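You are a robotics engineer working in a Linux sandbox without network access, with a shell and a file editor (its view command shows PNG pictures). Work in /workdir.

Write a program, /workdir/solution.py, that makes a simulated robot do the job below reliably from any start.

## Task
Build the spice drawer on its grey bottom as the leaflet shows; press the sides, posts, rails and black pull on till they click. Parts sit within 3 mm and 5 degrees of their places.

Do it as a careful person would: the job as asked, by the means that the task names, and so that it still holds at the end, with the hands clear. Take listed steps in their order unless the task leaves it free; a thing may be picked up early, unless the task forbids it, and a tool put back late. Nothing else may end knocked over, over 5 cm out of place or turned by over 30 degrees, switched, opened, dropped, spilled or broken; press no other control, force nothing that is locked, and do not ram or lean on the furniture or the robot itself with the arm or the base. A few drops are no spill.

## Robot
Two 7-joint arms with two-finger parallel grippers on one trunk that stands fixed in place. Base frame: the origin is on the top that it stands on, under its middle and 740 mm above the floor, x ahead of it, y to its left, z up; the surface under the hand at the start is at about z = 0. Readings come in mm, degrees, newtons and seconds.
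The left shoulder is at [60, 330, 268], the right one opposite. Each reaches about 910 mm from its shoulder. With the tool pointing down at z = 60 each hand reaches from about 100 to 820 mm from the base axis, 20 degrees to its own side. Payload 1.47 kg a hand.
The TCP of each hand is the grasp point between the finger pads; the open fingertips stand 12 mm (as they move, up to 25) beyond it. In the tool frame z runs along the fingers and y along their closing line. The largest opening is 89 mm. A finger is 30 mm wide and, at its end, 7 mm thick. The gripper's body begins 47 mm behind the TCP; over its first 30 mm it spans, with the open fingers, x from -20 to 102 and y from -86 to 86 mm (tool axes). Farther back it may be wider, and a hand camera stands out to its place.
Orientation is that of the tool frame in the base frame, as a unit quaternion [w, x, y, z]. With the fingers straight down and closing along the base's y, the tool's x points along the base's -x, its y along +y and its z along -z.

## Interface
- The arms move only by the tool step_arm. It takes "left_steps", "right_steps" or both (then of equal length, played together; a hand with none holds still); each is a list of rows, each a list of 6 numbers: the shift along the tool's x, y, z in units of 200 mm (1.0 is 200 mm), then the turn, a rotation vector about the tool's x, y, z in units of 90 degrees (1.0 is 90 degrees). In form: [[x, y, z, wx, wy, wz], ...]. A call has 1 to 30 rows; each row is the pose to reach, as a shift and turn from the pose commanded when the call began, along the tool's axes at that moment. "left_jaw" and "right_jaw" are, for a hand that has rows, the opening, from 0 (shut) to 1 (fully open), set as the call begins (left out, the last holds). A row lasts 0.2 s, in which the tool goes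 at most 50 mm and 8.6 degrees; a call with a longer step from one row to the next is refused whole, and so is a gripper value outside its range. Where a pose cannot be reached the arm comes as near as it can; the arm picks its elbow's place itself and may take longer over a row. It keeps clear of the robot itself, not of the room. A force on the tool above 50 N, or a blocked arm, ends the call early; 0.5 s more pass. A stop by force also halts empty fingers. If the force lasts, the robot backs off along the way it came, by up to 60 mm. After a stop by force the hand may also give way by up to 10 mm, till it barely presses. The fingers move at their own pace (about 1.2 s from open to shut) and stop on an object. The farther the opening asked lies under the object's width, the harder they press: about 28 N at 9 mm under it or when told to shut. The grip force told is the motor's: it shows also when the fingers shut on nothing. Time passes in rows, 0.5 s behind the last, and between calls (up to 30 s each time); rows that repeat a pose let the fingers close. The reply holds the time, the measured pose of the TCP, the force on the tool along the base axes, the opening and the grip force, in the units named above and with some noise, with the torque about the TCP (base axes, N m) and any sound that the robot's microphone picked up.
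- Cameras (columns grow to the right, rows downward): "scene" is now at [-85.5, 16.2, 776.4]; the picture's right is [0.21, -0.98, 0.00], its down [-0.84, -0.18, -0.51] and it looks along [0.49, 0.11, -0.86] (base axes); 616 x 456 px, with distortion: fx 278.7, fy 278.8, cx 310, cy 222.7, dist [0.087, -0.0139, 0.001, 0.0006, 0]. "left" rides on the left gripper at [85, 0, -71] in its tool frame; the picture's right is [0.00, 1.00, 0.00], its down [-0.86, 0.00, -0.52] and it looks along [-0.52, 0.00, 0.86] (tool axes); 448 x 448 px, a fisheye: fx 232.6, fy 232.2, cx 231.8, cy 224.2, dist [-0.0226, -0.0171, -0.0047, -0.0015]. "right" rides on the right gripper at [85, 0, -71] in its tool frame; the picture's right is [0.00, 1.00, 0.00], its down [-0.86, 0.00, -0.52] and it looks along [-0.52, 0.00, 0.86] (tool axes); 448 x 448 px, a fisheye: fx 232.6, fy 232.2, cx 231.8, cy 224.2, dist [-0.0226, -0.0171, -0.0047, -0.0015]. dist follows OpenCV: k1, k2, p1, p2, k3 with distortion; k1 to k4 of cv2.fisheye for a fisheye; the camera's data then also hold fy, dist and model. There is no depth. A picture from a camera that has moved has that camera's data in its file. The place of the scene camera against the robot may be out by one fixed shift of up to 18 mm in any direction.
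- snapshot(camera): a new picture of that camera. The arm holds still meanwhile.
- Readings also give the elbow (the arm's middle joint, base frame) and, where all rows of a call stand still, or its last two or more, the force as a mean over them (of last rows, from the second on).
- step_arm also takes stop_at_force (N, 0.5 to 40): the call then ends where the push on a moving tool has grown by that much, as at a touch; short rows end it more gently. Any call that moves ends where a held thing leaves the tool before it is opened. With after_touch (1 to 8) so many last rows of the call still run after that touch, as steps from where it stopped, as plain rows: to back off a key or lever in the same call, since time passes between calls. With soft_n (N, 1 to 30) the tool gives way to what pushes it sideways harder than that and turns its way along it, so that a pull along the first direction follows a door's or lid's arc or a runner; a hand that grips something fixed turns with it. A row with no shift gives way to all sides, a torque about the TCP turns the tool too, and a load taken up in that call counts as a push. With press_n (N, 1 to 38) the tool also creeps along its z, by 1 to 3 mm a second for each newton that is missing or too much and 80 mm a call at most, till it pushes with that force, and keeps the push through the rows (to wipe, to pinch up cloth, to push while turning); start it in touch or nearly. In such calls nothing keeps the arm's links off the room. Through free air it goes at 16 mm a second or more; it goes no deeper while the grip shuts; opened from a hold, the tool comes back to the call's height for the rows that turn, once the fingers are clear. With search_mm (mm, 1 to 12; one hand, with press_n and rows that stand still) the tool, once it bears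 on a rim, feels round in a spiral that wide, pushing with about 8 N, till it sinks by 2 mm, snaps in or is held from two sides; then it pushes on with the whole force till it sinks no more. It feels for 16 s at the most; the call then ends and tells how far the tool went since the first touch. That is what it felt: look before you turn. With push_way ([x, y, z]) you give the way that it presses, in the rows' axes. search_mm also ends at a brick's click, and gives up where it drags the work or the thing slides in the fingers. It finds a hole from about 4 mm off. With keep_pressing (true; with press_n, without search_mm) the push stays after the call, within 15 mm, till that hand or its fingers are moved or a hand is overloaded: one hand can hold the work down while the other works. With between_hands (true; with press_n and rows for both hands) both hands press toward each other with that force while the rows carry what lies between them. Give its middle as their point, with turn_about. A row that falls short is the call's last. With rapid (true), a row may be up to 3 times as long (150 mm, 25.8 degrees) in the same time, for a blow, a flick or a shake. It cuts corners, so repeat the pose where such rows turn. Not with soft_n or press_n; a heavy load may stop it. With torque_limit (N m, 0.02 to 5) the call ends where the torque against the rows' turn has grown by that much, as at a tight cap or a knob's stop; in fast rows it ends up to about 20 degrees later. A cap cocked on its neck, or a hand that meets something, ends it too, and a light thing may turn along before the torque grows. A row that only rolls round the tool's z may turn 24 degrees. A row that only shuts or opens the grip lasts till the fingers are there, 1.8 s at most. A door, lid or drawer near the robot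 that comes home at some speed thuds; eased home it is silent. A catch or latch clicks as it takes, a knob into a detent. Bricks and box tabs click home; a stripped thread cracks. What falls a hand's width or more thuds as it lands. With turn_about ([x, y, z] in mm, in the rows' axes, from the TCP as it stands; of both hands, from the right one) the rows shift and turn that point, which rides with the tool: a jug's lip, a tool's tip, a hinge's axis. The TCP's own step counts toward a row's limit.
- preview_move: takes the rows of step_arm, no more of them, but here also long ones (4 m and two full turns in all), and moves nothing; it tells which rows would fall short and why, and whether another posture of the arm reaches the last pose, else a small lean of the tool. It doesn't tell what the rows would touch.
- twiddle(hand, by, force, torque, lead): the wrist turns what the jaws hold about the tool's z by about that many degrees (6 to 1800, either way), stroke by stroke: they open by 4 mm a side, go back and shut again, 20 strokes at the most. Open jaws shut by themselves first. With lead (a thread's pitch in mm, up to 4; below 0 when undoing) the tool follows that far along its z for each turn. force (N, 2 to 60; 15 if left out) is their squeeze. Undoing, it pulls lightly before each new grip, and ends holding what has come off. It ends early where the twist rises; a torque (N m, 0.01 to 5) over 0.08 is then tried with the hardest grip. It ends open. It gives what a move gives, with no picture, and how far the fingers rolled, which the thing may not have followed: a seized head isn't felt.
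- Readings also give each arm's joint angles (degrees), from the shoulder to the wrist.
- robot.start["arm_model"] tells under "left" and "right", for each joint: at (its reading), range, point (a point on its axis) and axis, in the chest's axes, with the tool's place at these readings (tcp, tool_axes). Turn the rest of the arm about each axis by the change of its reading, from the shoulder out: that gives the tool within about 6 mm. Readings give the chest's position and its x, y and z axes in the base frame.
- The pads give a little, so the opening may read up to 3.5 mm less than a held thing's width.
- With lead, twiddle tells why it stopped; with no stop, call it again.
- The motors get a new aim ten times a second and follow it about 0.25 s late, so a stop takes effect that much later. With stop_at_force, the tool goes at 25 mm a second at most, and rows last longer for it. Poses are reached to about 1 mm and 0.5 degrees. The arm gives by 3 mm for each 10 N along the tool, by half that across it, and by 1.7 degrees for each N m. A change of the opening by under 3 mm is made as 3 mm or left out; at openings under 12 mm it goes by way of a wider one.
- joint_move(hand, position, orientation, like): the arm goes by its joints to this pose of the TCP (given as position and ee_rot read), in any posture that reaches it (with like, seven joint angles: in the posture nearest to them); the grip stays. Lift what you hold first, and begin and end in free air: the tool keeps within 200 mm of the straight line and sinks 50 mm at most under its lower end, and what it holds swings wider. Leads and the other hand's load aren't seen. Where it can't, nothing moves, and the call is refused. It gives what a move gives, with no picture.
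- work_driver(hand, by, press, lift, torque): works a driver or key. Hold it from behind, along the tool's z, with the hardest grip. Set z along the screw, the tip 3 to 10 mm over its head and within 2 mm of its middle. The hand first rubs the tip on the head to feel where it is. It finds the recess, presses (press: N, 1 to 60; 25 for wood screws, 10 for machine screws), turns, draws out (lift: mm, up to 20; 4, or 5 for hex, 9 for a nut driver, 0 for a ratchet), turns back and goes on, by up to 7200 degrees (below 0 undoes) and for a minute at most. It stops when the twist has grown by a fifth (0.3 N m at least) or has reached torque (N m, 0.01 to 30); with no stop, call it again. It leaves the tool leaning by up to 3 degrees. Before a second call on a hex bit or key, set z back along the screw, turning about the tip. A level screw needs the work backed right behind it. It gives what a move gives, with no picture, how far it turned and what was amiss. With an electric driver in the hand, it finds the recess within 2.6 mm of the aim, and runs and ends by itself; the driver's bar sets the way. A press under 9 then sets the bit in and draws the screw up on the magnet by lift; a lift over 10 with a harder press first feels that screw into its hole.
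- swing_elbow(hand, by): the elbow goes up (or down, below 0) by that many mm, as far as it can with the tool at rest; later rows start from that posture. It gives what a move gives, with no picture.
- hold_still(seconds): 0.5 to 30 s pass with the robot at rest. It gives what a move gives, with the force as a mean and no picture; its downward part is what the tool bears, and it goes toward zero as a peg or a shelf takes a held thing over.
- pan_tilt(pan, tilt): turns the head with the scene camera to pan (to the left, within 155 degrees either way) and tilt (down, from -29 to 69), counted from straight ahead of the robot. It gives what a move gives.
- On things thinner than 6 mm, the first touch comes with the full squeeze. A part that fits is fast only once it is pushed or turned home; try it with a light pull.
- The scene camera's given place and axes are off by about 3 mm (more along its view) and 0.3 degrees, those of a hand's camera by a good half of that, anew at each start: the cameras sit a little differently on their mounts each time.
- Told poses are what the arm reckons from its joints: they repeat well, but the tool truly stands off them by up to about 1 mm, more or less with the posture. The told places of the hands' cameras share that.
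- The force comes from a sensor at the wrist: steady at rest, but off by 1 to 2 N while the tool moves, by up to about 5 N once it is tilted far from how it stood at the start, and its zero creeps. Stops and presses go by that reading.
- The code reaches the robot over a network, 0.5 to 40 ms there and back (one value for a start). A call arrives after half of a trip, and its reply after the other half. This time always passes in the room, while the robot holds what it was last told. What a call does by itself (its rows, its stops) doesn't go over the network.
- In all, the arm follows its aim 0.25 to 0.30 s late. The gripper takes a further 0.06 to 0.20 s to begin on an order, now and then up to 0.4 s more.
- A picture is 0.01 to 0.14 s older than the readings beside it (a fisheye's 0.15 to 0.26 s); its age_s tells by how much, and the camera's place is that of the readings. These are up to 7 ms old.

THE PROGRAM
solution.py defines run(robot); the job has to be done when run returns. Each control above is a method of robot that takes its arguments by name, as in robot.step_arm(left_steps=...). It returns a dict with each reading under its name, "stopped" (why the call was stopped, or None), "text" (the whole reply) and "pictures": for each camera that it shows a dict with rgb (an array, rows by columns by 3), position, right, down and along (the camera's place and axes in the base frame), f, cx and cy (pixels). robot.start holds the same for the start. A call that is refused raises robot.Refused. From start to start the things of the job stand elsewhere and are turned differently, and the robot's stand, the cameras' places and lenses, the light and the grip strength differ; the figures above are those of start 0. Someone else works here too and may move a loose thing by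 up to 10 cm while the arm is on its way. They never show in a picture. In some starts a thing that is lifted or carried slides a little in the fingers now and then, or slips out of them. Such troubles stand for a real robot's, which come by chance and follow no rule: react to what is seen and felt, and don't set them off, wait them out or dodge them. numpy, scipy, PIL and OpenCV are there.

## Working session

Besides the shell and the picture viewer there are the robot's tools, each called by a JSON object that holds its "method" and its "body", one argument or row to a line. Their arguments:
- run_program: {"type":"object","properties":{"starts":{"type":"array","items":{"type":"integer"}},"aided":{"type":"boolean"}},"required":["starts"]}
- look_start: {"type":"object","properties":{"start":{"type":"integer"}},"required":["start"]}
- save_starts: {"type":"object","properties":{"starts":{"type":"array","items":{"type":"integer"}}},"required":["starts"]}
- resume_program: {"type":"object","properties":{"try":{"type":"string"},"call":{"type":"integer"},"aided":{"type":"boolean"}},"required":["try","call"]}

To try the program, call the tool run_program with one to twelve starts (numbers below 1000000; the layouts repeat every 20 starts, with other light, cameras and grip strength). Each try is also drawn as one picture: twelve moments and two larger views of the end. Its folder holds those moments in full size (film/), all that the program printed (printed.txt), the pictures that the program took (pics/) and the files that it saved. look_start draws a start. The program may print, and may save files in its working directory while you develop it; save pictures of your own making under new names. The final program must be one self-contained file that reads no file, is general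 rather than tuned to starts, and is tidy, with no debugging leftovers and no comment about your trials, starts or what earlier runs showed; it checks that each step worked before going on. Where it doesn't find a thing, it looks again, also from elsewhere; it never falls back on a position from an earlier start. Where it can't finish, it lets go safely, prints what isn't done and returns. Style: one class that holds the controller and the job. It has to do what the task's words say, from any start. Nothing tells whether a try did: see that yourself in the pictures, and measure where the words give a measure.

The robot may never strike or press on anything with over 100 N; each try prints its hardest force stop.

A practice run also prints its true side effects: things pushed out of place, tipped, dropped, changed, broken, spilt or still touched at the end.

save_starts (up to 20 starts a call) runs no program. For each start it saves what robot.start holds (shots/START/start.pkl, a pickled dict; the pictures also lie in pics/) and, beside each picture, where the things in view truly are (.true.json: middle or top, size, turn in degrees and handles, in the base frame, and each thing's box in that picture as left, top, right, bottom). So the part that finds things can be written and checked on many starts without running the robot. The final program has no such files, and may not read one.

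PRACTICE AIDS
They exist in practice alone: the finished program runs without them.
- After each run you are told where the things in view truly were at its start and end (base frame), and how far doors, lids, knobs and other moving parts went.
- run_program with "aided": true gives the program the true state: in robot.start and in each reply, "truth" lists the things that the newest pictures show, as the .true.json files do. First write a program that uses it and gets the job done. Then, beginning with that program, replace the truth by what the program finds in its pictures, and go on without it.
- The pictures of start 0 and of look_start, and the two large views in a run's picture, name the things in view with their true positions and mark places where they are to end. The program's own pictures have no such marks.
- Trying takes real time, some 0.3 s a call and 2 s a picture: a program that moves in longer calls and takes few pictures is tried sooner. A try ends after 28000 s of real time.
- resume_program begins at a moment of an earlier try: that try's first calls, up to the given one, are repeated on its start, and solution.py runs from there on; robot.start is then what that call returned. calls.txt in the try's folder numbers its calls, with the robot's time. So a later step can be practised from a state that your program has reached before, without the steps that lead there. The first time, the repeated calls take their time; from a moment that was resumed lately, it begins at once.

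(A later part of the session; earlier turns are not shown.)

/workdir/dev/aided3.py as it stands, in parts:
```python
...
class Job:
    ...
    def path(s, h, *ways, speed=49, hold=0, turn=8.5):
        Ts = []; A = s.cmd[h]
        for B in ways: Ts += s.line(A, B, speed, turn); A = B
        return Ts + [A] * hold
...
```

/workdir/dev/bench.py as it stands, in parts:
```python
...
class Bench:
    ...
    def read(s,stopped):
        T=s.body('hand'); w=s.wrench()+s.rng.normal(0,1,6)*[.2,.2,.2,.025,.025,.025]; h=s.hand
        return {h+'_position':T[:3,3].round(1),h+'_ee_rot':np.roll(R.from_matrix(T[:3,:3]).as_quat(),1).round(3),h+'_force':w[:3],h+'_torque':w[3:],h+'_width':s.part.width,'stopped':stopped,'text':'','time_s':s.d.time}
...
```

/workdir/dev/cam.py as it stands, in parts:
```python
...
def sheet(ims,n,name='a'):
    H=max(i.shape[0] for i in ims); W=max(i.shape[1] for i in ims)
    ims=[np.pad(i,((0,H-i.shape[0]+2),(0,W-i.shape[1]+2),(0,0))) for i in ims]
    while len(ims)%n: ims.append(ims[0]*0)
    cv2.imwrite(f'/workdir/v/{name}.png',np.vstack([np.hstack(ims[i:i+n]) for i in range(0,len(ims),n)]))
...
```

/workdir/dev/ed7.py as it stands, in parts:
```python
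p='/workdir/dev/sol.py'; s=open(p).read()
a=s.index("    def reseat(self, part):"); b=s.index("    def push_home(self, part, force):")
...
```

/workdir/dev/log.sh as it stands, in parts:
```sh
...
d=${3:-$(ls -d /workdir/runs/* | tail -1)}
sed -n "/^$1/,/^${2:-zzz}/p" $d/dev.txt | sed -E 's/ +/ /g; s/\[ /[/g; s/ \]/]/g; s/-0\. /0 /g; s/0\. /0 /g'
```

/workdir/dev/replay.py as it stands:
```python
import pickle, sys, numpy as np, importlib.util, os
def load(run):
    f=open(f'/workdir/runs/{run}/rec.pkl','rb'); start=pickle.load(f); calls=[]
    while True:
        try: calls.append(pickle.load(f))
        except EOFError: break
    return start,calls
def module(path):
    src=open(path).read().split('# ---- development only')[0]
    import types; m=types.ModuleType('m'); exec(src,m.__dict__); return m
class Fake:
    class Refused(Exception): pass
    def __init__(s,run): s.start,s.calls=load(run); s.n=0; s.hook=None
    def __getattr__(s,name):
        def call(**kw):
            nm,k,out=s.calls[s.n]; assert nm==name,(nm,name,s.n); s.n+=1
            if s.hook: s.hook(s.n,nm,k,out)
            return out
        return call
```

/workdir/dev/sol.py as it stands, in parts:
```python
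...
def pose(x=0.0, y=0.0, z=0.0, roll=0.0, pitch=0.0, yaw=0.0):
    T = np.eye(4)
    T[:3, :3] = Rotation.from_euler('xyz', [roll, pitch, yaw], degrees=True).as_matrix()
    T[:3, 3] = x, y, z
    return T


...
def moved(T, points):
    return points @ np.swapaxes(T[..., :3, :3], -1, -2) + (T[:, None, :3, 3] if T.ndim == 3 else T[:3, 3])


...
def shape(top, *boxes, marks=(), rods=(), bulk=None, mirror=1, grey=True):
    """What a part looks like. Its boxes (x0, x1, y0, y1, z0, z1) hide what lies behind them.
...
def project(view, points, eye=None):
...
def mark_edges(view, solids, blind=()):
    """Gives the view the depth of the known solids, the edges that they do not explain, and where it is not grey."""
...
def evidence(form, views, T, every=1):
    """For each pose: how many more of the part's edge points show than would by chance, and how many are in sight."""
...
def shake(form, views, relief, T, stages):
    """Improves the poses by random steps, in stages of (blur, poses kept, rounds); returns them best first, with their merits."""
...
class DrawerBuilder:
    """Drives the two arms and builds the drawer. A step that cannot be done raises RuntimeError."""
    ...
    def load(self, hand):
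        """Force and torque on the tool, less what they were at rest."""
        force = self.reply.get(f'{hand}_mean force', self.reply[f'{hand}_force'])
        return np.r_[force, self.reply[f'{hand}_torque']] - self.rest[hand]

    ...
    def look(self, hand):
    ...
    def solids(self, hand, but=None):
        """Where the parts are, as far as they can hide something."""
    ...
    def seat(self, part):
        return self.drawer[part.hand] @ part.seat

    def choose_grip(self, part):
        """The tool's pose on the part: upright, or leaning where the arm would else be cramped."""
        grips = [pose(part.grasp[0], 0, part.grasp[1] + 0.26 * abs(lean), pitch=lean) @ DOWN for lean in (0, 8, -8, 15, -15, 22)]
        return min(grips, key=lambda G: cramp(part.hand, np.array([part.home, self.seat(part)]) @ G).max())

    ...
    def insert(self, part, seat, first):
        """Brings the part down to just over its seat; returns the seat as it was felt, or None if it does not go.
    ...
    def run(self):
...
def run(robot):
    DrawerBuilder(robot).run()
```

```bash
cd /workdir; for s in 92 84; do grep -E "^ +R " runs/043_start$s/dev.txt | sed -E 's/ +/ /g; s/\[ /[/g; s/ \]/]/g; s/-0\. /0 /g; s/\. / /g; s/\.\]/]/g; s/^ R//; s/share //' | awk '/DROPPED/ {buf=""} {buf=buf "\n" $0} END {print buf}' | paste -sd' ' | sed 's/  orbit/\n orbit/g' | cut -c1-150 | head -42; done
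```

```text
  DROPPED oak divider 1 #175 [0 -6 -70 1 -3 -3]  retrieve oak divider 1 #175
 orbit #186 [-17 238 169]  found [-19 213 0 90 0 -1] 0.69 err [0.8 -0.3 0.6] tilt 90
 orbit #196 [-19 213 95]  found [-19 213 -1 90 0 -1] 0.67 err [0.8 -0.4 0.5] tilt 90  found [-19 213 0 91 0 -1] 0.67 err [0.8 -0.3 0.5] tilt 90  grasp
 orbit #215 [53 -160 169]  found [145 -222 4 4 -1 -90] 0.65 err [163 -381.2 10.3] tilt 73
 orbit #225 [145 -222 99]  found [145 -200 4 -4 0 90] 0.50 err [163.2 -359.8 9.7] tilt 73  found [145 -202 4 5 -1 -90] 0.49 err [163.2 -361.3 10] tilt
 orbit #241 [140 -201 169]  found [148 -235 6 -4 -2 -91] 0.60 err [165.9 -394.7 12] tilt 73
 orbit #251 [148 -235 101]  found [148 -265 5 175 1 -91] 0.54 err [166.1 -425 11.5] tilt 73
 orbit #261 [148 -265 100]  found [148 -268 5 175 1 -91] 0.55 err [166.1 -428.1 11.1] tilt 73  found [148 -274 5 175 1 -91] 0.56 err [166.2 -433.6 11.
 orbit #277 [153 -275 169]  found [148 -261 5 176 -1 -91] 0.57 err [166 -420.5 10.8] tilt 73
 orbit #287 [148 -261 100]  found [148 -260 5 175 -1 -91] 0.54 err [166.3 -419.3 10.7] tilt 73  found [148 -260 5 175 -1 -91] 0.55 err [166.3 -419.6 1
 orbit #303 [152 -259 169]  found [148 -266 6 176 2 -91] 0.56 err [166.2 -425.6 11.5] tilt 73
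 orbit #313 [148 -266 101]  found [147 -308 6 175 -2 -91] 0.54 err [166.2 -468 12.1] tilt 73
 orbit #323 [147 -308 101]  found [147 -302 5 175 -2 -90] 0.53 err [166.3 -461.7 11.4] tilt 73  found [148 -293 6 174 -2 -90] 0.57 err [166.3 -452.9 1
 orbit #339 [153 -292 169]  found [147 -272 5 176 1 -91] 0.54 err [165.5 -431.9 10.8] tilt 73
 orbit #349 [147 -272 100]  found [147 -274 6 175 0 -91] 0.51 err [166 -433.3 12.2] tilt 73  found [148 -273 5 175 0 -91] 0.52 err [166.1 -432.8 10.7]
 orbit #359 [43 291 169]  found [147 -282 5 175 -1 -91] 0.50 err [166 -441.5 11.3] tilt 73
 orbit #369 [147 -282 100]  found [148 -255 4 174 1 -91] 0.51 err [166.3 -414.5 10.2] tilt 73  found [148 -257 5 174 1 -91] 0.54 err [166.5 -416.4 10.
 orbit #385 [153 -242 169]  found [147 -310 8 176 -3 -90] 0.55 err [166 -470.1 13.6] tilt 73
 orbit #395 [147 -310 103]  found [147 -307 5 174 1 -91] 0.51 err [166.2 -466.8 11] tilt 73  found [147 -306 6 175 1 -90] 0.51 err [166.2 -466 11.8] t
 orbit #405 [43 291 169]  found [148 -282 5 175 -1 -91] 0.50 err [166.4 -442 11] tilt 73
 orbit #415 [148 -282 100]  found [148 -300 5 174 -1 -91] 0.52 err [166.5 -459.2 11.1] tilt 73  found [148 -300 5 174 -1 -91] 0.55 err [166.6 -459.6 1
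 orbit #431 [153 -299 169]  found [147 -286 6 176 -2 -91] 0.54 err [166 -445.5 11.7] tilt 73
 orbit #441 [147 -286 101]  found [148 -270 4 175 0 -91] 0.51 err [166.3 -429.4 9.9] tilt 73  found [148 -267 4 175 1 -91] 0.52 err [166.4 -427.1 10.5
 orbit #451 [43 291 169]  found [148 -271 5 175 -1 -91] 0.51 err [166.5 -430.3 10.5] tilt 73
 orbit #461 [148 -271 100]  found [148 -288 7 174 -2 -91] 0.51 err [166.3 -447.5 12.5] tilt 73  found [148 -291 5 174 -1 -91] 0.54 err [166.4 -450.4 1
 orbit #471 [0 0 169]  found [148 -264 6 -6 -1 -91] 0.53 err [166.6 -423.9 11.8] tilt 73
 orbit #481 [148 -264 101]  found [148 -290 6 174 -2 -91] 0.53 err [166.5 -450.1 11.8] tilt 73  found [148 -291 5 175 -1 -91] 0.54 err [166.6 -450.6 1
 orbit #497 [152 -330 169]  found [147 -287 6 176 2 -91] 0.53 err [166 -446.4 12.2] tilt 73
 orbit #507 [147 -287 101]  found [148 -260 5 174 -1 -91] 0.53 err [166.5 -419.8 10.8] tilt 73  found [148 -260 5 175 -1 -91] 0.53 err [166.4 -419.5 1
 orbit #517 [43 291 169]  found [148 -260 4 -175 1 89] 0.51 err [166.4 -420 10.4] tilt 73
 orbit #527 [148 -260 99]  found [147 -299 5 175 -1 -91] 0.52 err [166.3 -458.8 11.1] tilt 73
 orbit #537 [147 -299 100]  found [148 -270 4 174 -1 -91] 0.56 err [166.4 -429.6 10.4] tilt 73  found [148 -269 5 174 -1 -91] 0.58 err [166.3 -428.8 1
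 orbit #547 [0 0 169]  found [148 -291 5 174 -1 -90] 0.53 err [166.4 -450.5 11.3] tilt 73
 orbit #557 [148 -291 100]  found [148 -270 6 174 -2 -90] 0.55 err [166.3 -429.4 11.6] tilt 73  found [148 -267 6 174 0 -91] 0.53 err [166.4 -427.1 12
 orbit #573 [153 -235 169]  found [148 -263 4 176 1 -91] 0.57 err [166.3 -422.4 10.1] tilt 73
 orbit #583 [148 -263 99]  found [148 -262 6 174 -1 -91] 0.53 err [166.4 -421.5 11.6] tilt 73  found [148 -262 5 175 -1 -91] 0.53 err [166.4 -421.6 11
 orbit #593 [43 291 169]  found [148 -261 4 175 0 -91] 0.52 err [166.5 -420.7 10.3] tilt 73
 orbit #603 [148 -261 99]  found [148 -294 6 174 -2 -91] 0.53 err [166.6 -453.3 11.7] tilt 73
 orbit #613 [148 -294 101]  found [148 -289 5 174 -1 -90] 0.55 err [166.5 -448.8 11.2] tilt 73  found [148 -293 5 174 -1 -91] 0.56 err [166.5 -452.3 1
 orbit #623 [0 0 169]  found [148 -293 5 174 -1 -91] 0.53 err [166.5 -452.3 11.1] tilt 73
 orbit #633 [148 -293 100]  found [148 -281 5 174 -1 -91] 0.55 err [166.4 -441 11.2] tilt 73  found [148 -280 5 -174 1 89] 0.54 err [166.5 -439.9 11.1
 orbit #643 [43 -234 169]  found [148 -268 5 174 -1 -91] 0.47 err [166.5 -427.7 10.8] tilt 73
  DROPPED post 1 #602 [-84 -199 -134 0 0 -0]  retrieve post 1 #602
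 orbit #613 [-51 -205 169]  found [103 -88 42 -78 -15 -106] 0.42 err [153.7 117.5 37.9] tilt 0
 orbit #623 [103 -88 116]  found [114 -129 56 60 2 -175] 0.43 err [164.4 77.1 51.5] tilt 0
 orbit #633 [114 -129 116]  found [114 -129 56 -58 -2 4] 0.42 err [164 77 52.2] tilt 0  found [114 -129 56 122 -3 4] 0.44 err [164 77 52.5] tilt 0
 orbit #643 [92 -464 169]  found [114 -129 56 23 -2 3] 0.41 err [163.9 77 52.4] tilt 0
 orbit #653 [114 -129 116]  found [113 -128 56 136 -8 0] 0.43 err [163.7 77.2 51.7] tilt 0  found [113 -128 56 135 -9 0] 0.47 err [163.5 77.1 51.8] ti
 orbit #669 [127 -133 169]  found [77 -176 -8 -179 -20 5] 0.35 err [127.7 29.5 -11.8] tilt 0
 orbit #679 [77 -176 69]  found [-107 -87 43 97 18 -92] 0.39 err [-56.9 118.8 38.7] tilt 0
 orbit #689 [-107 -87 155]  found [-116 -89 33 -93 14 -90] 0.49 err [-65.7 116.5 28.9] tilt 0  found [-116 -90 35 -92 -15 90] 0.48 err [-65.4 115.5 31
 orbit #699 [92 -464 169]  found [-116 -90 34 -7 -16 90] 0.48 err [-65.4 115.5 30] tilt 0
 orbit #709 [-116 -90 155]  found [-116 -28 33 -179 -23 90] 0.55 err [-65.4 177.5 29.5] tilt 0
 orbit #719 [-116 -28 155]  found [-116 -87 35 -85 5 -87] 0.53 err [-65.2 118.9 31] tilt 0
 orbit #729 [-116 -87 155]  found [97 -91 52 -153 25 59] 0.38 err [147.5 114.4 47.7] tilt 0
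 orbit #739 [0 0 169]  found [106 -29 45 -79 6 -86] 0.36 err [156.4 176.8 40.8] tilt 0
 orbit #749 [106 -29 116]  found [-117 31 30 -92 12 -88] 0.51 err [-66.8 236.7 25.8] tilt 0
 orbit #759 [-117 31 155]  found [-51 -422 18 -169 16 -25] 0.50 err [-138 -17.6 10.3] tilt 0
 orbit #769 [-51 -422 78]  found [-82 -112 33 90 7 -180] 0.35 err [-32 93.8 29.5] tilt 0
 orbit #779 [17 -133 169]  found [-81 -112 33 173 -22 5] 0.34 err [-31 93.3 28.6] tilt 0
 orbit #789 [-81 -112 116]  found [-115 34 37 1 -7 92] 0.48 err [-65 239.8 33.4] tilt 0
 orbit #799 [-115 34 155]  found [-117 87 36 66 -37 90] 0.48 err [-66.3 292.9 31.8] tilt 0
 orbit #809 [-117 87 155]  found [-49 -447 23 -39 14 -137] 0.51 err [-135.6 -42.3 15] tilt 0
 orbit #819 [257 -133 169]  found [-46 -585 -27 -112 -5 168] 0.59 err [-133.2 -180.3 -34.7] tilt 0
 orbit #829 [-46 -585 69]  found [-26 -113 31 -174 32 -176] 0.39 err [24.2 92.8 27.1] tilt 0
 orbit #839 [-26 -113 116]  found [-105 -88 42 -166 -20 86] 0.32 err [-54.5 117.7 37.5] tilt 0
 orbit #849 [-105 -88 155]  found [-117 -85 35 88 11 -86] 0.48 err [-66.3 121 30.7] tilt 0  found [-116 -85 37 -104 17 -90] 0.46 err [-66.1 120.9 32.7
 orbit #859 [127 -293 169]  found [108 -90 37 -72 4 -89] 0.34 err [157.9 115.3 32.7] tilt 0
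 orbit #869 [108 -90 116]  found [-45 -700 -17 56 -16 45] 0.58 err [-132.5 -294.8 -24.9] tilt 0
 orbit #879 [-45 -700 69]  found [-46 -716 -22 -96 -17 124] 0.59 err [-133.1 -311.4 -30.2] tilt 0  found [-46 -716 -22 -96 -17 124] 0.30 err [-133.1 -
 orbit #890 [-44 -450 169]  found [47 -356 -14 0 -1 -92] 0.35 err [-39.5 49.1 -22.2] tilt 0
 orbit #900 [47 -356 69]  found [57 -602 -28 -179 -6 -176] 0.40 err [-30.2 -197.5 -35.8] tilt 0
 orbit #910 [57 -602 69]  found [85 -146 4 71 -18 -136] 0.49 err [135.2 59.5 0.4] tilt 0
 orbit #920 [85 -146 116]  found [80 -137 0 -8 -3 169] 0.41 err [130.2 68.6 -4.3] tilt 0  found [77 -135 1 8 2 174] 0.37 err [127.5 70.4 -2.9] tilt 0
 orbit #930 [92 -464 169]  found [73 -135 -1 -179 10 -3] 0.43 err [123.7 71 -4.9] tilt 0
 orbit #940 [73 -135 116]  found [252 -557 -28 -105 1 99] 0.41 err [165.3 -152.4 -36] tilt 0
 orbit #950 [252 -557 69]  found [241 -575 -28 -2 -4 -103] 0.44 err [154.2 -170.8 -36.2] tilt 0  found [241 -575 -28 2 2 -100] 0.44 err [154 -170.8 -3
 orbit #960 [0 0 169]  found [242 -576 -28 43 0 -99] 0.44 err [154.7 -171.4 -36.3] tilt 0
 orbit #970 [242 -576 69]  found [253 -562 -28 -90 9 83] 0.42 err [165.6 -158 -36] tilt 0  found [253 -559 -28 -90 6 92] 0.40 err [165.4 -154.9 -35.9]
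 orbit #980 [-154 -450 169]  found [240 -576 -27 53 -3 -105] 0.47 err [153.1 -171.3 -34.9] tilt 0
 orbit #990 [240 -576 69]  found [251 -561 -27 -91 10 84] 0.42 err [164.2 -156.4 -35.4] tilt 0  found [251 -561 -27 -90 9 84] 0.41 err [164.1 -156.6 -
 orbit #1006 [241 -559 169]  found [241 -576 -27 -1 -3 -102] 0.44 err [154.1 -171.8 -35.1] tilt 0
 orbit #1016 [241 -576 69]  found [241 -573 -28 2 -4 -103] 0.45 err [154.3 -169 -35.9] tilt 0  found [241 -573 -28 -6 -3 -103] 0.44 err [154.3 -169 -3
 orbit #1026 [92 -464 169]  found [242 -573 -28 -22 0 -99] 0.44 err [154.7 -169 -36.2] tilt 0
```

```bash
cd /workdir; cat dev/cases.py | head -60; echo ....; cat dev/bench.py | head -60; cat dev/pics.py; ls -la data | head; df -h /workdir | tail -1
```

```text
import sys, pickle, glob, types, numpy as np
sys.path.insert(0,'/workdir/dev')
from types import SimpleNamespace as Record
import cam, cv2
np.set_printoptions(precision=1,suppress=True,linewidth=170)
def mod(*files):
    m=types.ModuleType('m'); exec('\n'.join(open('/workdir/dev/'+f).read() for f in files or ('sol.py',)),m.__dict__); return m
KIND={'post':'post','side':'side','back':'back','front':'front','oak':'oak div','walnut':'walnut','rail':'gallery','pull':'pull'}
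def cases(pat='*'):
    for f in sorted(glob.glob(f'/workdir/data/{pat}.pkl')):
        h=open(f,'rb'); i=0
        while True:
            try: c=Record(**pickle.load(h))
            except EOFError: break
            c.id=f.split('/')[-1][:-4].replace('_start','_')+'_%d'%i; i+=1
            c.views=[Record(**v) for v in c.views]
            for v in c.views: v.image=v.image.astype(np.float32)
            key=next(v for k,v in KIND.items() if k in c.name)
            ts=[t for v in c.views for t in v.truth if key in t['name'] and (key!='side' or c.name[:4] in t['name'])]
            others=[T[:2,3] for n,T in c.places.items() if n!=c.name and T[2,3]>-100 and n.split()[0 if key!='gallery' else -1]==c.name.split()[0 if key!='gallery' else -1]]
            ts=[t for t in ts if all(np.linalg.norm(t['centre'][:2]-o)>6 for o in others) and abs(t['centre'][1]-c.centre[1,3])<200]
            c.true=min(ts,key=lambda t:np.linalg.norm(t['centre'][:2]-c.centre[:2,3])) if ts else None
            yield c
def gam(im,g=.75): return np.ascontiguousarray((255*(np.clip(im,0,255)/255.)**g).astype(np.uint8)[...,::-1])
....
"""My own rough stand-in (compliant hand + box parts) to debug the feel logic offline."""
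import sys, numpy as np, mujoco
from scipy.spatial.transform import Rotation as R
sys.path.insert(0,'/workdir/dev')
import sol
from sol import pose, inv, figures, raised
np.set_printoptions(precision=2,suppress=True,linewidth=170)
D=pose(373,120,31)
def box(x0,x1,y0,y1,z0,z1,extra=''):
    lo=np.minimum([x0,y0,z0],[x1,y1,z1])/1e3; hi=np.maximum([x0,y0,z0],[x1,y1,z1])/1e3
    return '<geom type="box" pos="%g %g %g" size="%g %g %g" %s/>'%(*(lo+hi)/2,*(hi-lo)/2,extra)
def comb(x0,x1,cuts,y0,y1,z0,z1):
    e=[x0]+[v for c in cuts for v in c]+[x1]
    return ''.join(box(a,b,y0,y1,z0,z1) for a,b in zip(e[::2],e[1::2]))
S=sol.SLOTS
def geoms(n):
    if 'side' in n:
        m=1 if 'left' in n else -1
        return box(-130,130,-3*m,7*m,-56,0)+comb(-130,130,[(-121.2,-112.8),(111.7,124.3)],-7*m,-3*m,-56,0)
    if n=='back': return box(-120.5,120.5,-3,6,-56,0)+comb(-120.5,120.5,S,-6,-3,-56,0)
    if n=='front': return box(-145,145,-9,9,-103,0)+box(-120.5,120.5,-23.7,-19.1,-95,-39)+comb(-120.5,120.5,S,-26.7,-23.7,-95,-39)+box(-110,110,-19.1,-9,-95,-39)
    if 'oak' in n: return box(-115,115,-3,3,-45,-22.6)+comb(-115,115,[(x-3.4,x+3.4) for x in(-56,0,56)],-3,3,-22.6,0)
    if 'walnut' in n: return box(-116.5,116.5,-3,3,-22.4,0)+comb(-116.5,116.5,[(x-3.4,x+3.4) for x in(-58.5,0,58.5)],-3,3,-45,-22.4)
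def pq(T): return 'pos="%g %g %g" quat="%g %g %g %g"'%(*T[:3,3]/1e3,*np.roll(R.from_matrix(T[:3,:3]).as_quat(),1))
class Bench:
    class Refused(Exception): pass
    def __init__(s,parts,k,grip,tool,rng,mu=.5,err=None):
        s.rng=rng; s.part=p=parts[k]; s.hand=p.hand; s.T0=tool; s.cmd=tool.copy(); s.pops=0
        x='<mujoco><option timestep="0.001" integrator="implicitfast" cone="elliptic" impratio="10" noslip_iterations="4"/><default><geom density="650" friction="%g .005 .0001" solref="0.004 1" solimp=".95 .99 .0005"/></default><worldbody>'%mu
        x+='<body %s>%s</body>'%(pq(D),box(-130,130,-116.5,116.5,-16,0))
        act=''
        for i,q in enumerate(parts[:k]):
            T=D@q.seat
            if 'side' in q.name:
                x+='<body %s gravcomp="1"><joint name="s%d" type="hinge" axis="1 0 0" pos="0 0 -.056" damping=".05" armature=".0005"/>%s</body>'%(pq(T@pose(y=rng.normal(0,.05),z=.01)),i,geoms(q.name))
                act+='<position joint="s%d" kp="60" forcerange="-.13 .13"/>'%i
            else:
                x+='<body %s><freejoint/>%s</body>'%(pq(T@pose(rng.uniform(-.35,.35),rng.uniform(-.1,.1),.02)),geoms(q.name))
        x+='<body name="part" %s><freejoint/>%s</body>'%(pq(tool@inv(grip)),geoms(p.name))
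        x+='<body name="hand" %s gravcomp="1"><inertial pos="0 0 0" mass="2" diaginertia=".02 .02 .02"/>'%pq(tool)
        hand=''
        for i,a in enumerate(('1 0 0','0 1 0','0 0 1')):
            x+='<joint name="t%d" type="slide" axis="%s" damping="300"/>'%(i,a); hand+='<position joint="t%d" kp="%g"/>'%(i,(6000,6000,3300)[i])
        for i,a in enumerate(('1 0 0','0 1 0','0 0 1')):
            x+='<joint name="r%d" type="hinge" axis="%s" damping="2"/>'%(i,a); hand+='<position joint="r%d" kp="33.7"/>'%i
        for i,m in enumerate((1,-1)):
            x+='<body gravcomp="1"><joint name="f%d" type="slide" axis="0 %d 0" damping="200" armature="1"/>%s</body>'%(i,-m,box(-12,12,m*p.width/2,m*(p.width/2+7),-4,24,'priority="1" friction=".5 .005 .0001" solref=".006 1"'))
            hand+='<motor joint="f%d"/>'%i
        x+='</body></worldbody><equality><joint joint1="f0" joint2="f1" solref=".003 1"/></equality><actuator>%s%s</actuator></mujoco>'%(hand,act)
        s.m=mujoco.MjModel.from_xml_string(x); s.d=mujoco.MjData(s.m); s.d.ctrl[6:8]=28
        s.m.opt.gravity[2]=0; mujoco.mj_step(s.m,s.d,200); s.m.opt.gravity[2]=-9.81; mujoco.mj_step(s.m,s.d,300)
        s.e=s.draw(); s.sent=np.zeros(6); s.bias=np.eye(4) if err is None else err; s.start=s.read(None); s.calls=0
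    def draw(s): return s.rng.normal(0,1,6)*[.3,.3,.3,.13,.13,.13]
    def body(s,n):
        b=s.d.body(n); T=np.eye(4); T[:3,:3]=b.xmat.reshape(3,3); T[:3,3]=b.xpos*1e3; return T
    def wrench(s):
        f=-s.d.actuator_force[:6]; return np.r_[s.T0[:3,:3]@f[:3],s.T0[:3,:3]@f[3:]]
    def read(s,stopped):
        T=s.body('hand'); w=s.wrench()+s.rng.normal(0,1,6)*[.2,.2,.2,.025,.025,.025]; h=s.hand
        return {h+'_position':T[:3,3].round(1),h+'_ee_rot':np.roll(R.from_matrix(T[:3,:3]).as_quat(),1).round(3),h+'_force':w[:3],h+'_torque':w[3:],h+'_width':s.part.width,'stopped':stopped,'text':'','time_s':s.d.time}
"""python dev/pics.py RUN COLS SCALE n... : sheet of the snapshots at these calls -> v/a.png"""
import sys; sys.path.insert(0,'/workdir/dev')
import cam, cv2
from replay import *
s,c=load(sys.argv[1]); ims=[]
for n in map(int,sys.argv[4:]):
    p=list(c[n-1][2]['pictures'].values())[0]; im=np.ascontiguousarray(np.asarray(p['rgb'])[...,::-1])
    im=(255*(im/255.)**0.75).astype(np.uint8)
    im=cv2.resize(im,None,fx=float(sys.argv[3]),fy=float(sys.argv[3]),interpolation=cv2.INTER_CUBIC); cv2.putText(im,str(n),(5,20),0,.7,(0,255,255),2); ims.append(im)
cam.sheet(ims,int(sys.argv[2]),'a')
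total 892664
drwxr-xr-x 2 agent agent      4096 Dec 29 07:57 .
drwxr-xr-x 9 agent agent      4096 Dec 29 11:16 ..
-rw-r--r-- 1 agent agent   9668023 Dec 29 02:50 031_start100.pkl
-rw-r--r-- 1 agent agent   9668023 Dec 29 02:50 031_start102.pkl
-rw-r--r-- 1 agent agent   9668023 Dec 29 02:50 031_start104.pkl
-rw-r--r-- 1 agent agent   9668023 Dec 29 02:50 031_start111.pkl
-rw-r--r-- 1 agent agent   9668023 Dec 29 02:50 031_start112.pkl
-rw-r--r-- 1 agent agent   9668023 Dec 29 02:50 031_start113.pkl
-rw-r--r-- 1 agent agent   9668023 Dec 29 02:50 031_start117.pkl
/dev/vda        252G   11G   71G  14% /
```

```bash
cd /workdir; cat > dev/ovl.py <<'EOF'
"""python dev/ovl.py RUN hand 'x,y,z,r,p,w' n... : snapshots with the kit model and a marked point (drawer frame) -> v/a.png"""
import sys; sys.path.insert(0,'/workdir/dev')
import cam, cv2, numpy as np, re
from replay import *
m=module('/workdir/dev/sol.py'); run=sys.argv[1]; s,c=load(run)
K={0:(355,120),1:(355,120),3:(355,120),5:(355,120),6:(355,120),7:(355,120),10:(355,120),16:(355,120),2:(305,170),8:(305,170),9:(305,170),14:(305,170),15:(305,170),4:(355,20),19:(355,20),11:(355,70),18:(355,70),12:(305,220),13:(305,20),17:(305,70)}[int(run.split('start')[1])%20]
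D=m.pose(K[0]+18,K[1],31); ims=[]
P=np.array([[float(v) for v in p.split(',')] for p in sys.argv[2].split(';')])
for n in map(int,sys.argv[3:]):
    hand,p=list(c[n-1][2]['pictures'].items())[0]
    eye=m.pose(*p['position']); eye[:3,:3]=np.transpose([p[k] for k in('right','down','along')])
    v=m.Record(eye=eye,focal=np.array([p['f'],p['fy']]),centre=np.array([p['cx'],p['cy']]),lens=np.r_[p['dist'][::-1],1])
    im=np.ascontiguousarray(np.asarray(p['rgb'])[...,::-1]); im=(255*(im/255.)**0.7).astype(np.uint8); S=1.6
    im=cv2.resize(im,None,fx=S,fy=S,interpolation=cv2.INTER_CUBIC)
    for uv in m.project(v,m.moved(D,P)): cv2.circle(im,tuple(((uv+.5)*S).astype(int)),22,(0,0,255),1)
    cv2.putText(im,str(n),(5,20),0,.7,(0,255,255),2); ims.append(im[:580])
cam.sheet(ims,2,'a')
EOF
grep -n snapshot runs/043_start84/calls.txt | sed -n '/^60[0-9]/,/^62/p' | head -6; python dev/ovl.py 043_start84 '-50,-206,4' 606 608 610 612; cp v/a.png v/b.png;  python dev/ovl.py 043_start92 '148,-150,0;148,-380,0' 208 210 244 250
```

```text
606:606 793.3 s snapshot
608:608 795.1 s snapshot
610:610 796.9 s snapshot
612:612 798.6 s snapshot
616:616 809.1 s snapshot
618:618 810.9 s snapshot
```

View /workdir/v/b.png

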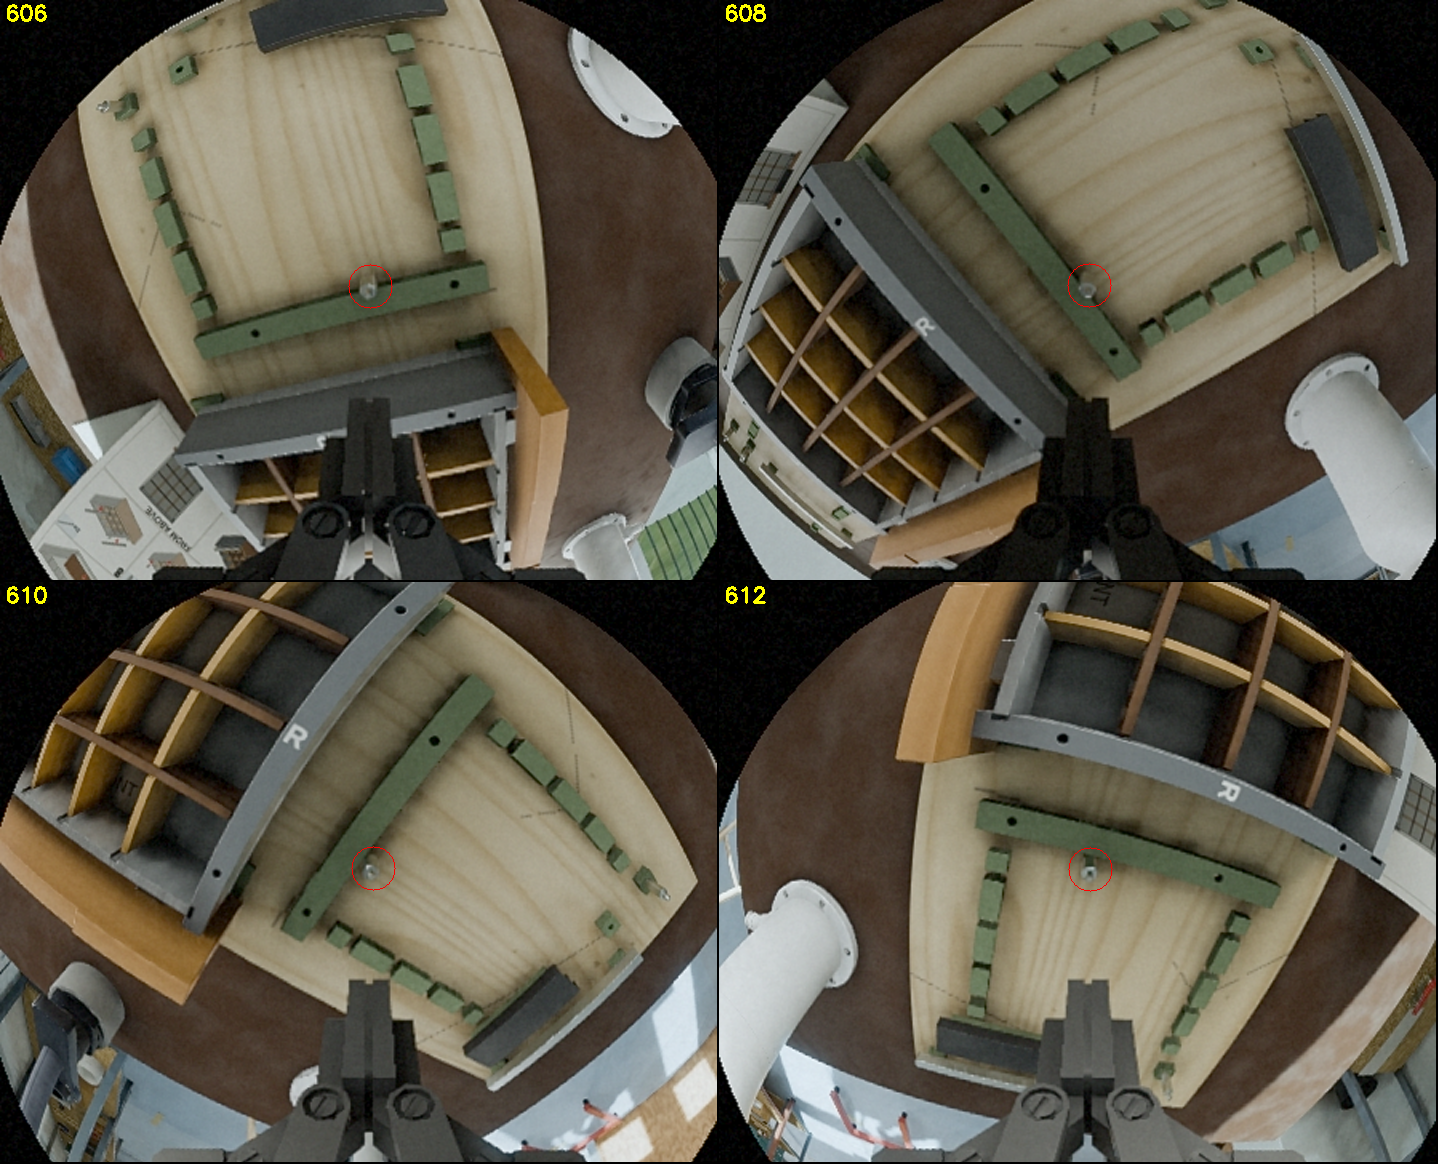

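View /workdir/v/a.png

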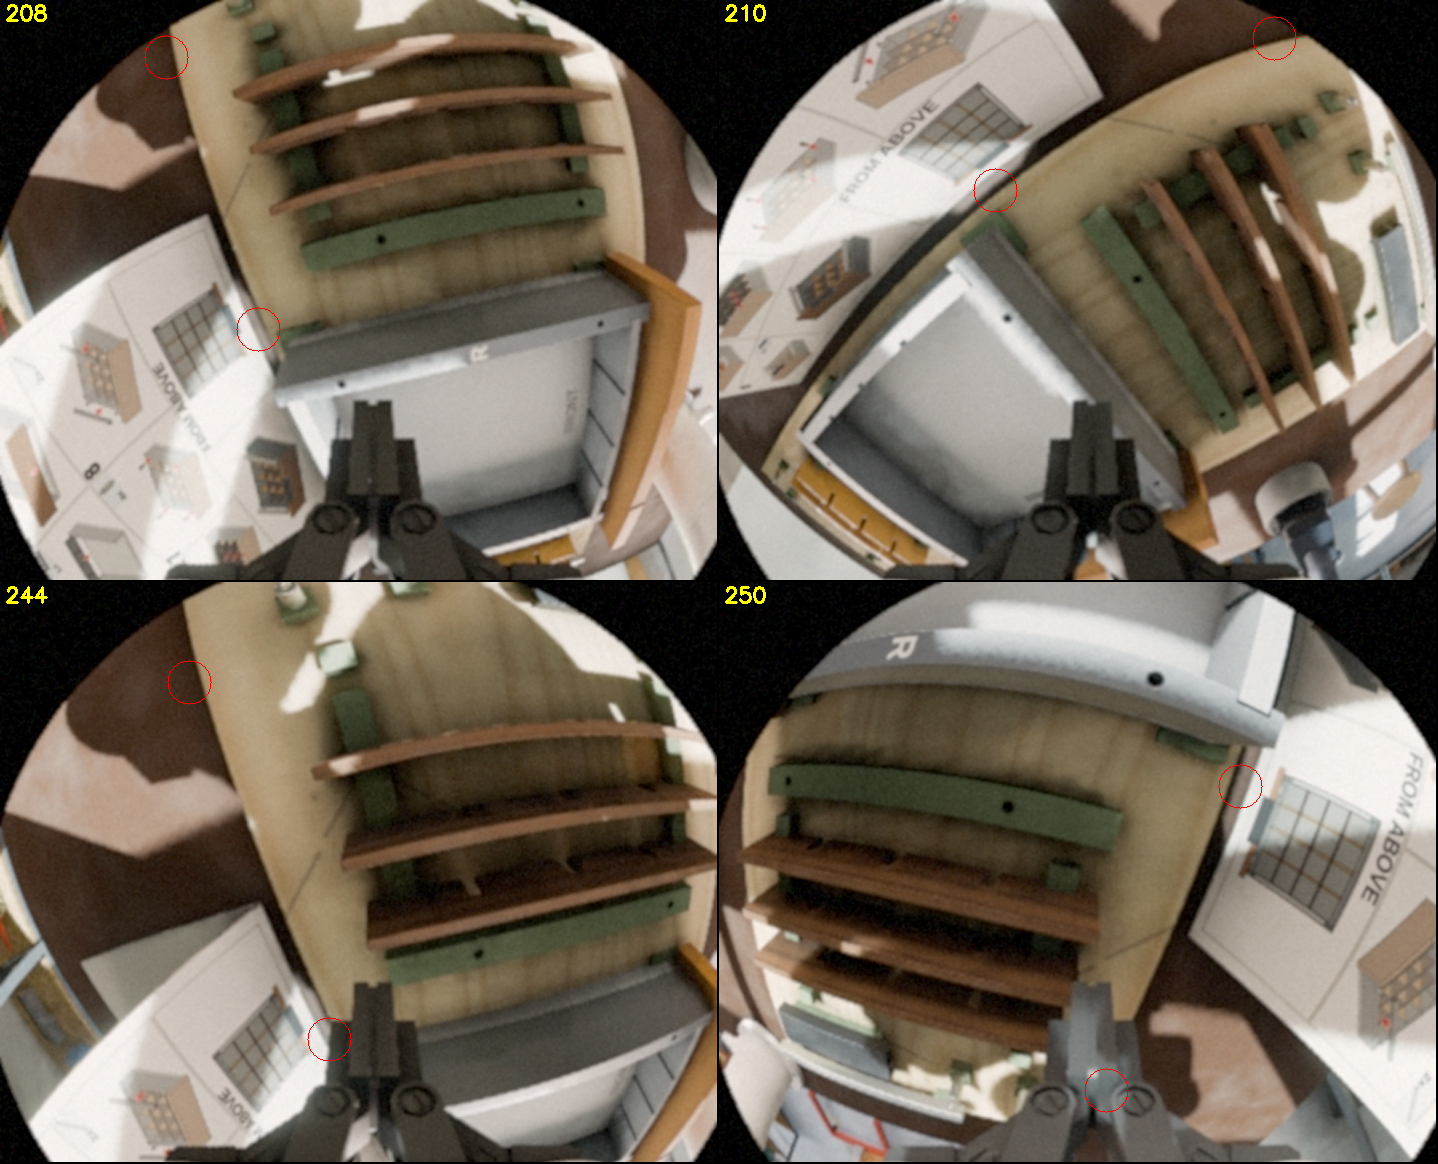

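```bash
cd /workdir; cat > dev/hv.py <<'EOF'
"""Offline hunt tools: rebuilds the builder's state from a recorded run."""
import sys, re; sys.path.insert(0,'/workdir/dev')
import cam, cv2, numpy as np
from replay import *
np.set_printoptions(precision=1,suppress=True,linewidth=170)
KS={0:(355,120),1:(355,120),3:(355,120),5:(355,120),6:(355,120),7:(355,120),10:(355,120),16:(355,120),2:(305,170),8:(305,170),9:(305,170),14:(305,170),15:(305,170),4:(355,20),19:(355,20),11:(355,70),18:(355,70),12:(305,220),13:(305,20),17:(305,70)}
class One:
    class Refused(Exception): pass
    def __init__(s,start): s.start=start
    def snapshot(s,camera): return s.out
def state(m,run,name):
    s,c=load(run); K=KS[int(run.split('start')[1])%20]; b=m.DrawerBuilder(One(s)); b.drawer=dict.fromkeys(m.SIGN,m.pose(K[0]+18,K[1],31))
    for h,v in re.findall(r'mount (\w+) \[(.*)\]',open(f'/workdir/runs/{run}/dev.txt').read()): b.mount[h]=m.pose(*map(float,v.split()))
    k=[p.name for p in b.parts].index(name)
    for n,p in enumerate(b.parts):
        p.home=p.place=b.drawer[p.hand]@p.rack; p.grip=b.choose_grip(p)
        if n<k: p.done,p.place=True,b.seat(p)
    return b,b.parts[k],c
def view(b,c,n):
    b.reply=next(o for nm,k,o in c[n-2::-1] if nm!='snapshot'); b.robot.out=c[n-1][2]
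    return b.look(c[n-1][1]['camera'])
def orbit(b,c,end):
    ns=[n for n in range(end-8,end+1) if c[n-1][0]=='snapshot']; return [view(b,c,n) for n in ns]
def show(views,cols=2,S=1.6,draw=None):
    ims=[]
    for v in views:
        im=np.ascontiguousarray((255*(v.raw/255.)**0.7).astype(np.uint8)[...,::-1])
        im[v.known>0]=im[v.known>0]//2+np.array([110,0,0],np.uint8); im[np.max(v.edges,0)>0.4*np.max(v.edges)]=(0,0,255)
        im=cv2.resize(im,None,fx=S,fy=S,interpolation=cv2.INTER_NEAREST)
        if draw: draw(im,v,S)
        ims.append(im[:int(362*S)])
    cam.sheet(ims,cols,'a')
EOF
cat > /tmp/t.py <<'EOF'
import sys; sys.path.insert(0,'/workdir/dev')
from hv import *
m=module('/workdir/dev/sol.py')
b,p,c=state(m,'043_start92','oak divider 1'); D=b.drawer['left']
vs=orbit(b,c,261); solids=[(D,m.KIT),(np.eye(4),m.TRUNK)]+b.solids('left',p)
for v in vs: v.raw=v.image; m.mark_edges(v,solids,[(D,m.LEAFLET),(np.eye(4),m.TRUNK)])
T=D@m.pose(148,-274,5,175,1,-91)@m.inv(p.shape.core)
def draw(im,v,S):
    for uv in m.project(v,m.moved(T,p.shape.points[p.shape.weights>0])): cv2.circle(im,tuple(((uv+.5)*S).astype(int)),1,(0,255,0),-1)
show(vs,draw=draw)
EOF
python /tmp/t.py
```

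```text
(no output)
```

View /workdir/v/a.png

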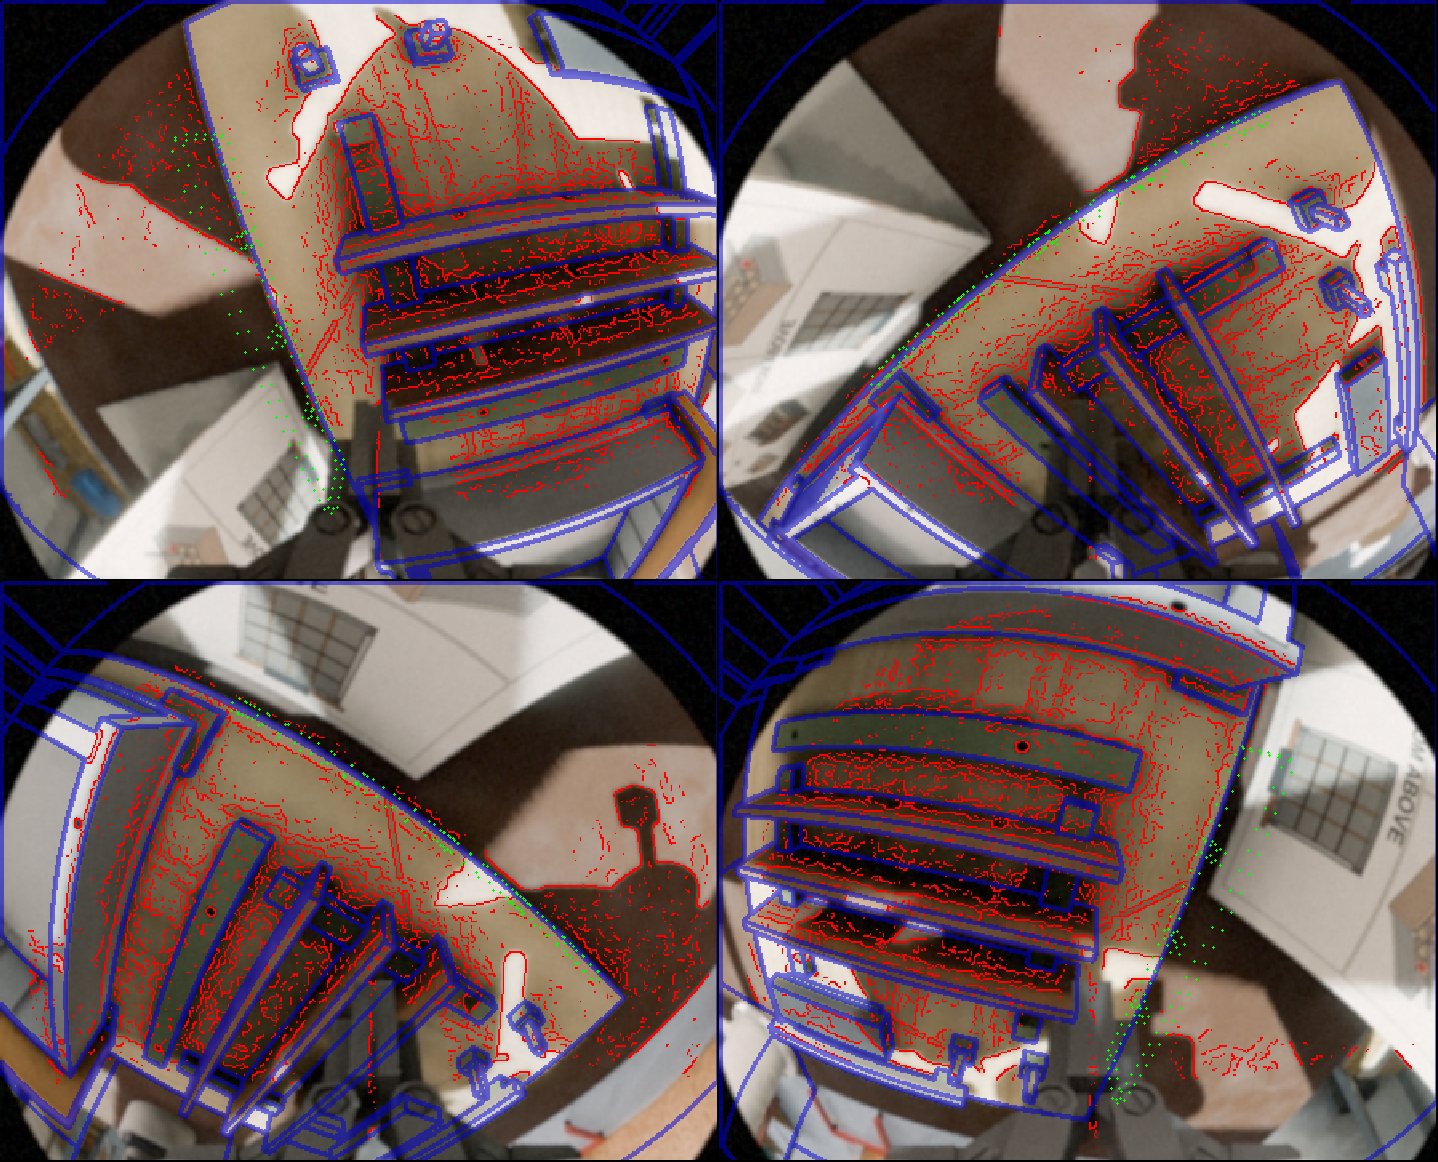

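```bash
cd /workdir; cat > dev/hunts.py <<'EOF'
"""Lists the recorded hunts: part, orbits, finds."""
import glob,re,numpy as np
def hunts(pat):
    for d in sorted(glob.glob('/workdir/runs/'+pat)):
        try: L=open(d+'/dev.txt').read().split('\n')
        except FileNotFoundError: continue
        name=None; H=None; run=d.split('/')[-1]
        for l in L:
            m=re.match(r'\s+R retrieve (.*) #(\d+)',l)
            if m: name=m[1]; H=None; continue
            m=re.match(r'\s+R orbit #(\d+) \[(.*)\]',l)
            if m:
                if H is None: H=dict(run=run,name=name,orbits=[],finds=[])
                H['orbits'].append((int(m[1]),np.array(m[2].split(),float))); continue
            m=re.match(r'\s+R   found \[(.*?)\] share ([\d.]+) (?:err \[(.*)\] tilt (\w+)|None)',l)
            if m and H: H['finds'].append(dict(n=len(H['orbits']),q=np.array(m[1].split(),float),share=float(m[2]),err=None if m[3] is None else np.array(m[3].split(),float),tilt=m[4])); continue
            if H and re.match(r'\s+R (grasp|drag|retrieved|lay_down)',l): yield H; H=None
        if H: yield H
if __name__=='__main__':
    import collections; N=collections.Counter()
    for H in hunts('0[34]*'):
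        if not H['finds']: continue
        f=H['finds'][-1]; ok=f['err'] is not None and np.linalg.norm(f['err'])<13
        N[H['run'][:3],H['name'].split()[0] if H['name'].split()[0] not in('left','right') else H['name'].split()[1],'?' if f['err'] is None else ok]+=1
    for r in sorted({k[0] for k in N}): print(r,[(k[1],k[2],v) for k,v in sorted(N.items(),key=str) if k[0]==r])
EOF
python dev/hunts.py
```

```text
033 [('back', np.True_, 1), ('front', np.True_, 1), ('post', np.True_, 11), ('pull', '?', 6), ('pull', np.False_, 5), ('rail', np.False_, 1), ('rail', np.True_, 9), ('side', np.True_, 4)]
034 [('front', np.True_, 8), ('post', np.True_, 1), ('rail', np.True_, 4), ('side', np.True_, 1), ('walnut', np.True_, 1)]
035 [('back', np.True_, 3), ('front', np.False_, 1), ('front', np.True_, 17), ('oak', np.True_, 2), ('post', np.False_, 9), ('post', np.True_, 13), ('rail', np.True_, 4), ('side', np.True_, 8), ('walnut', np.True_, 10)]
038 [('post', np.True_, 7), ('rail', np.True_, 1), ('walnut', np.True_, 2)]
039 [('back', np.True_, 1), ('post', np.True_, 2), ('pull', '?', 2), ('side', np.True_, 4), ('walnut', np.False_, 9), ('walnut', np.True_, 1)]
041 [('post', np.False_, 3), ('post', np.True_, 5)]
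043 [('front', np.False_, 1), ('front', np.True_, 14), ('oak', np.False_, 11), ('oak', np.True_, 7), ('post', np.False_, 10), ('post', np.True_, 35), ('pull', '?', 8), ('rail', np.True_, 4), ('side', np.True_, 15), ('walnut', np.True_, 25)]
```

```bash
cd /workdir; cat > dev/hx.py <<'EOF'
import sys,pickle; sys.path.insert(0,'/workdir/dev')
from hv import *
from hunts import hunts
import hv
m=module('/workdir/dev/sol.py'); out=[]; cache={}
_load=hv.load
def load(run):
    if run not in cache: cache.clear(); cache[run]=_load(run)
    return cache[run]
hv.load=load
Hs=[H for H in hunts('0[34]*') if H['run'][:3] not in('041','042')]
runs=sorted({H['run'] for H in Hs})[int(sys.argv[1])::2]
for H in Hs:
    if H['run'] not in runs: continue
    F=H['finds']; conf=[f for a,f in zip(F,F[1:]) if a['n']==f['n']]
    if len(conf)>3: conf=conf[:2]+conf[-1:]
    for f in conf:
        b,p,c=state(m,H['run'],H['name']); D=b.drawer[p.hand]; form=p.shape
        vs=[v for n,_ in H['orbits'][max(0,f['n']-(1 if form is m.POST else 2)):f['n']] for v in orbit(b,c,n)]
        solids=[(D,m.KIT),(np.eye(4),m.TRUNK)]+b.solids(p.hand,p)
        for v in vs: m.mark_edges(v,solids,[(D,m.LEAFLET),(np.eye(4),m.TRUNK)])
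        T=D@m.pose(*f['q'])@m.inv(form.core)
        T=m.shake(form,vs,None,T[None],[(1.5,1,2),(1,1,3)])[0][:1]
        E=np.array([[x[0] for x in m.evidence(form,[v],T)] for v in vs])
        eyes=np.array([m.moved(m.inv(T[0]@form.core),v.eye[:3,3]) for v in vs])
        out.append(dict(run=H['run'],name=H['name'],call=H['orbits'][f['n']-1][0],q=f['q'],err=f['err'],share=f['share'],E=E,eyes=eyes,half=form.half,full=np.maximum(form.weights,0).sum()))
    pickle.dump(out,open(f'/tmp/hx{sys.argv[1]}.pkl','wb'))
EOF
export OMP_NUM_THREADS=1; time (python dev/hx.py 0 & python dev/hx.py 1; wait)
```

```text
Still running in the background as job /tmp/bash_jobs.1000/55202139a461 (pid 9465).
```

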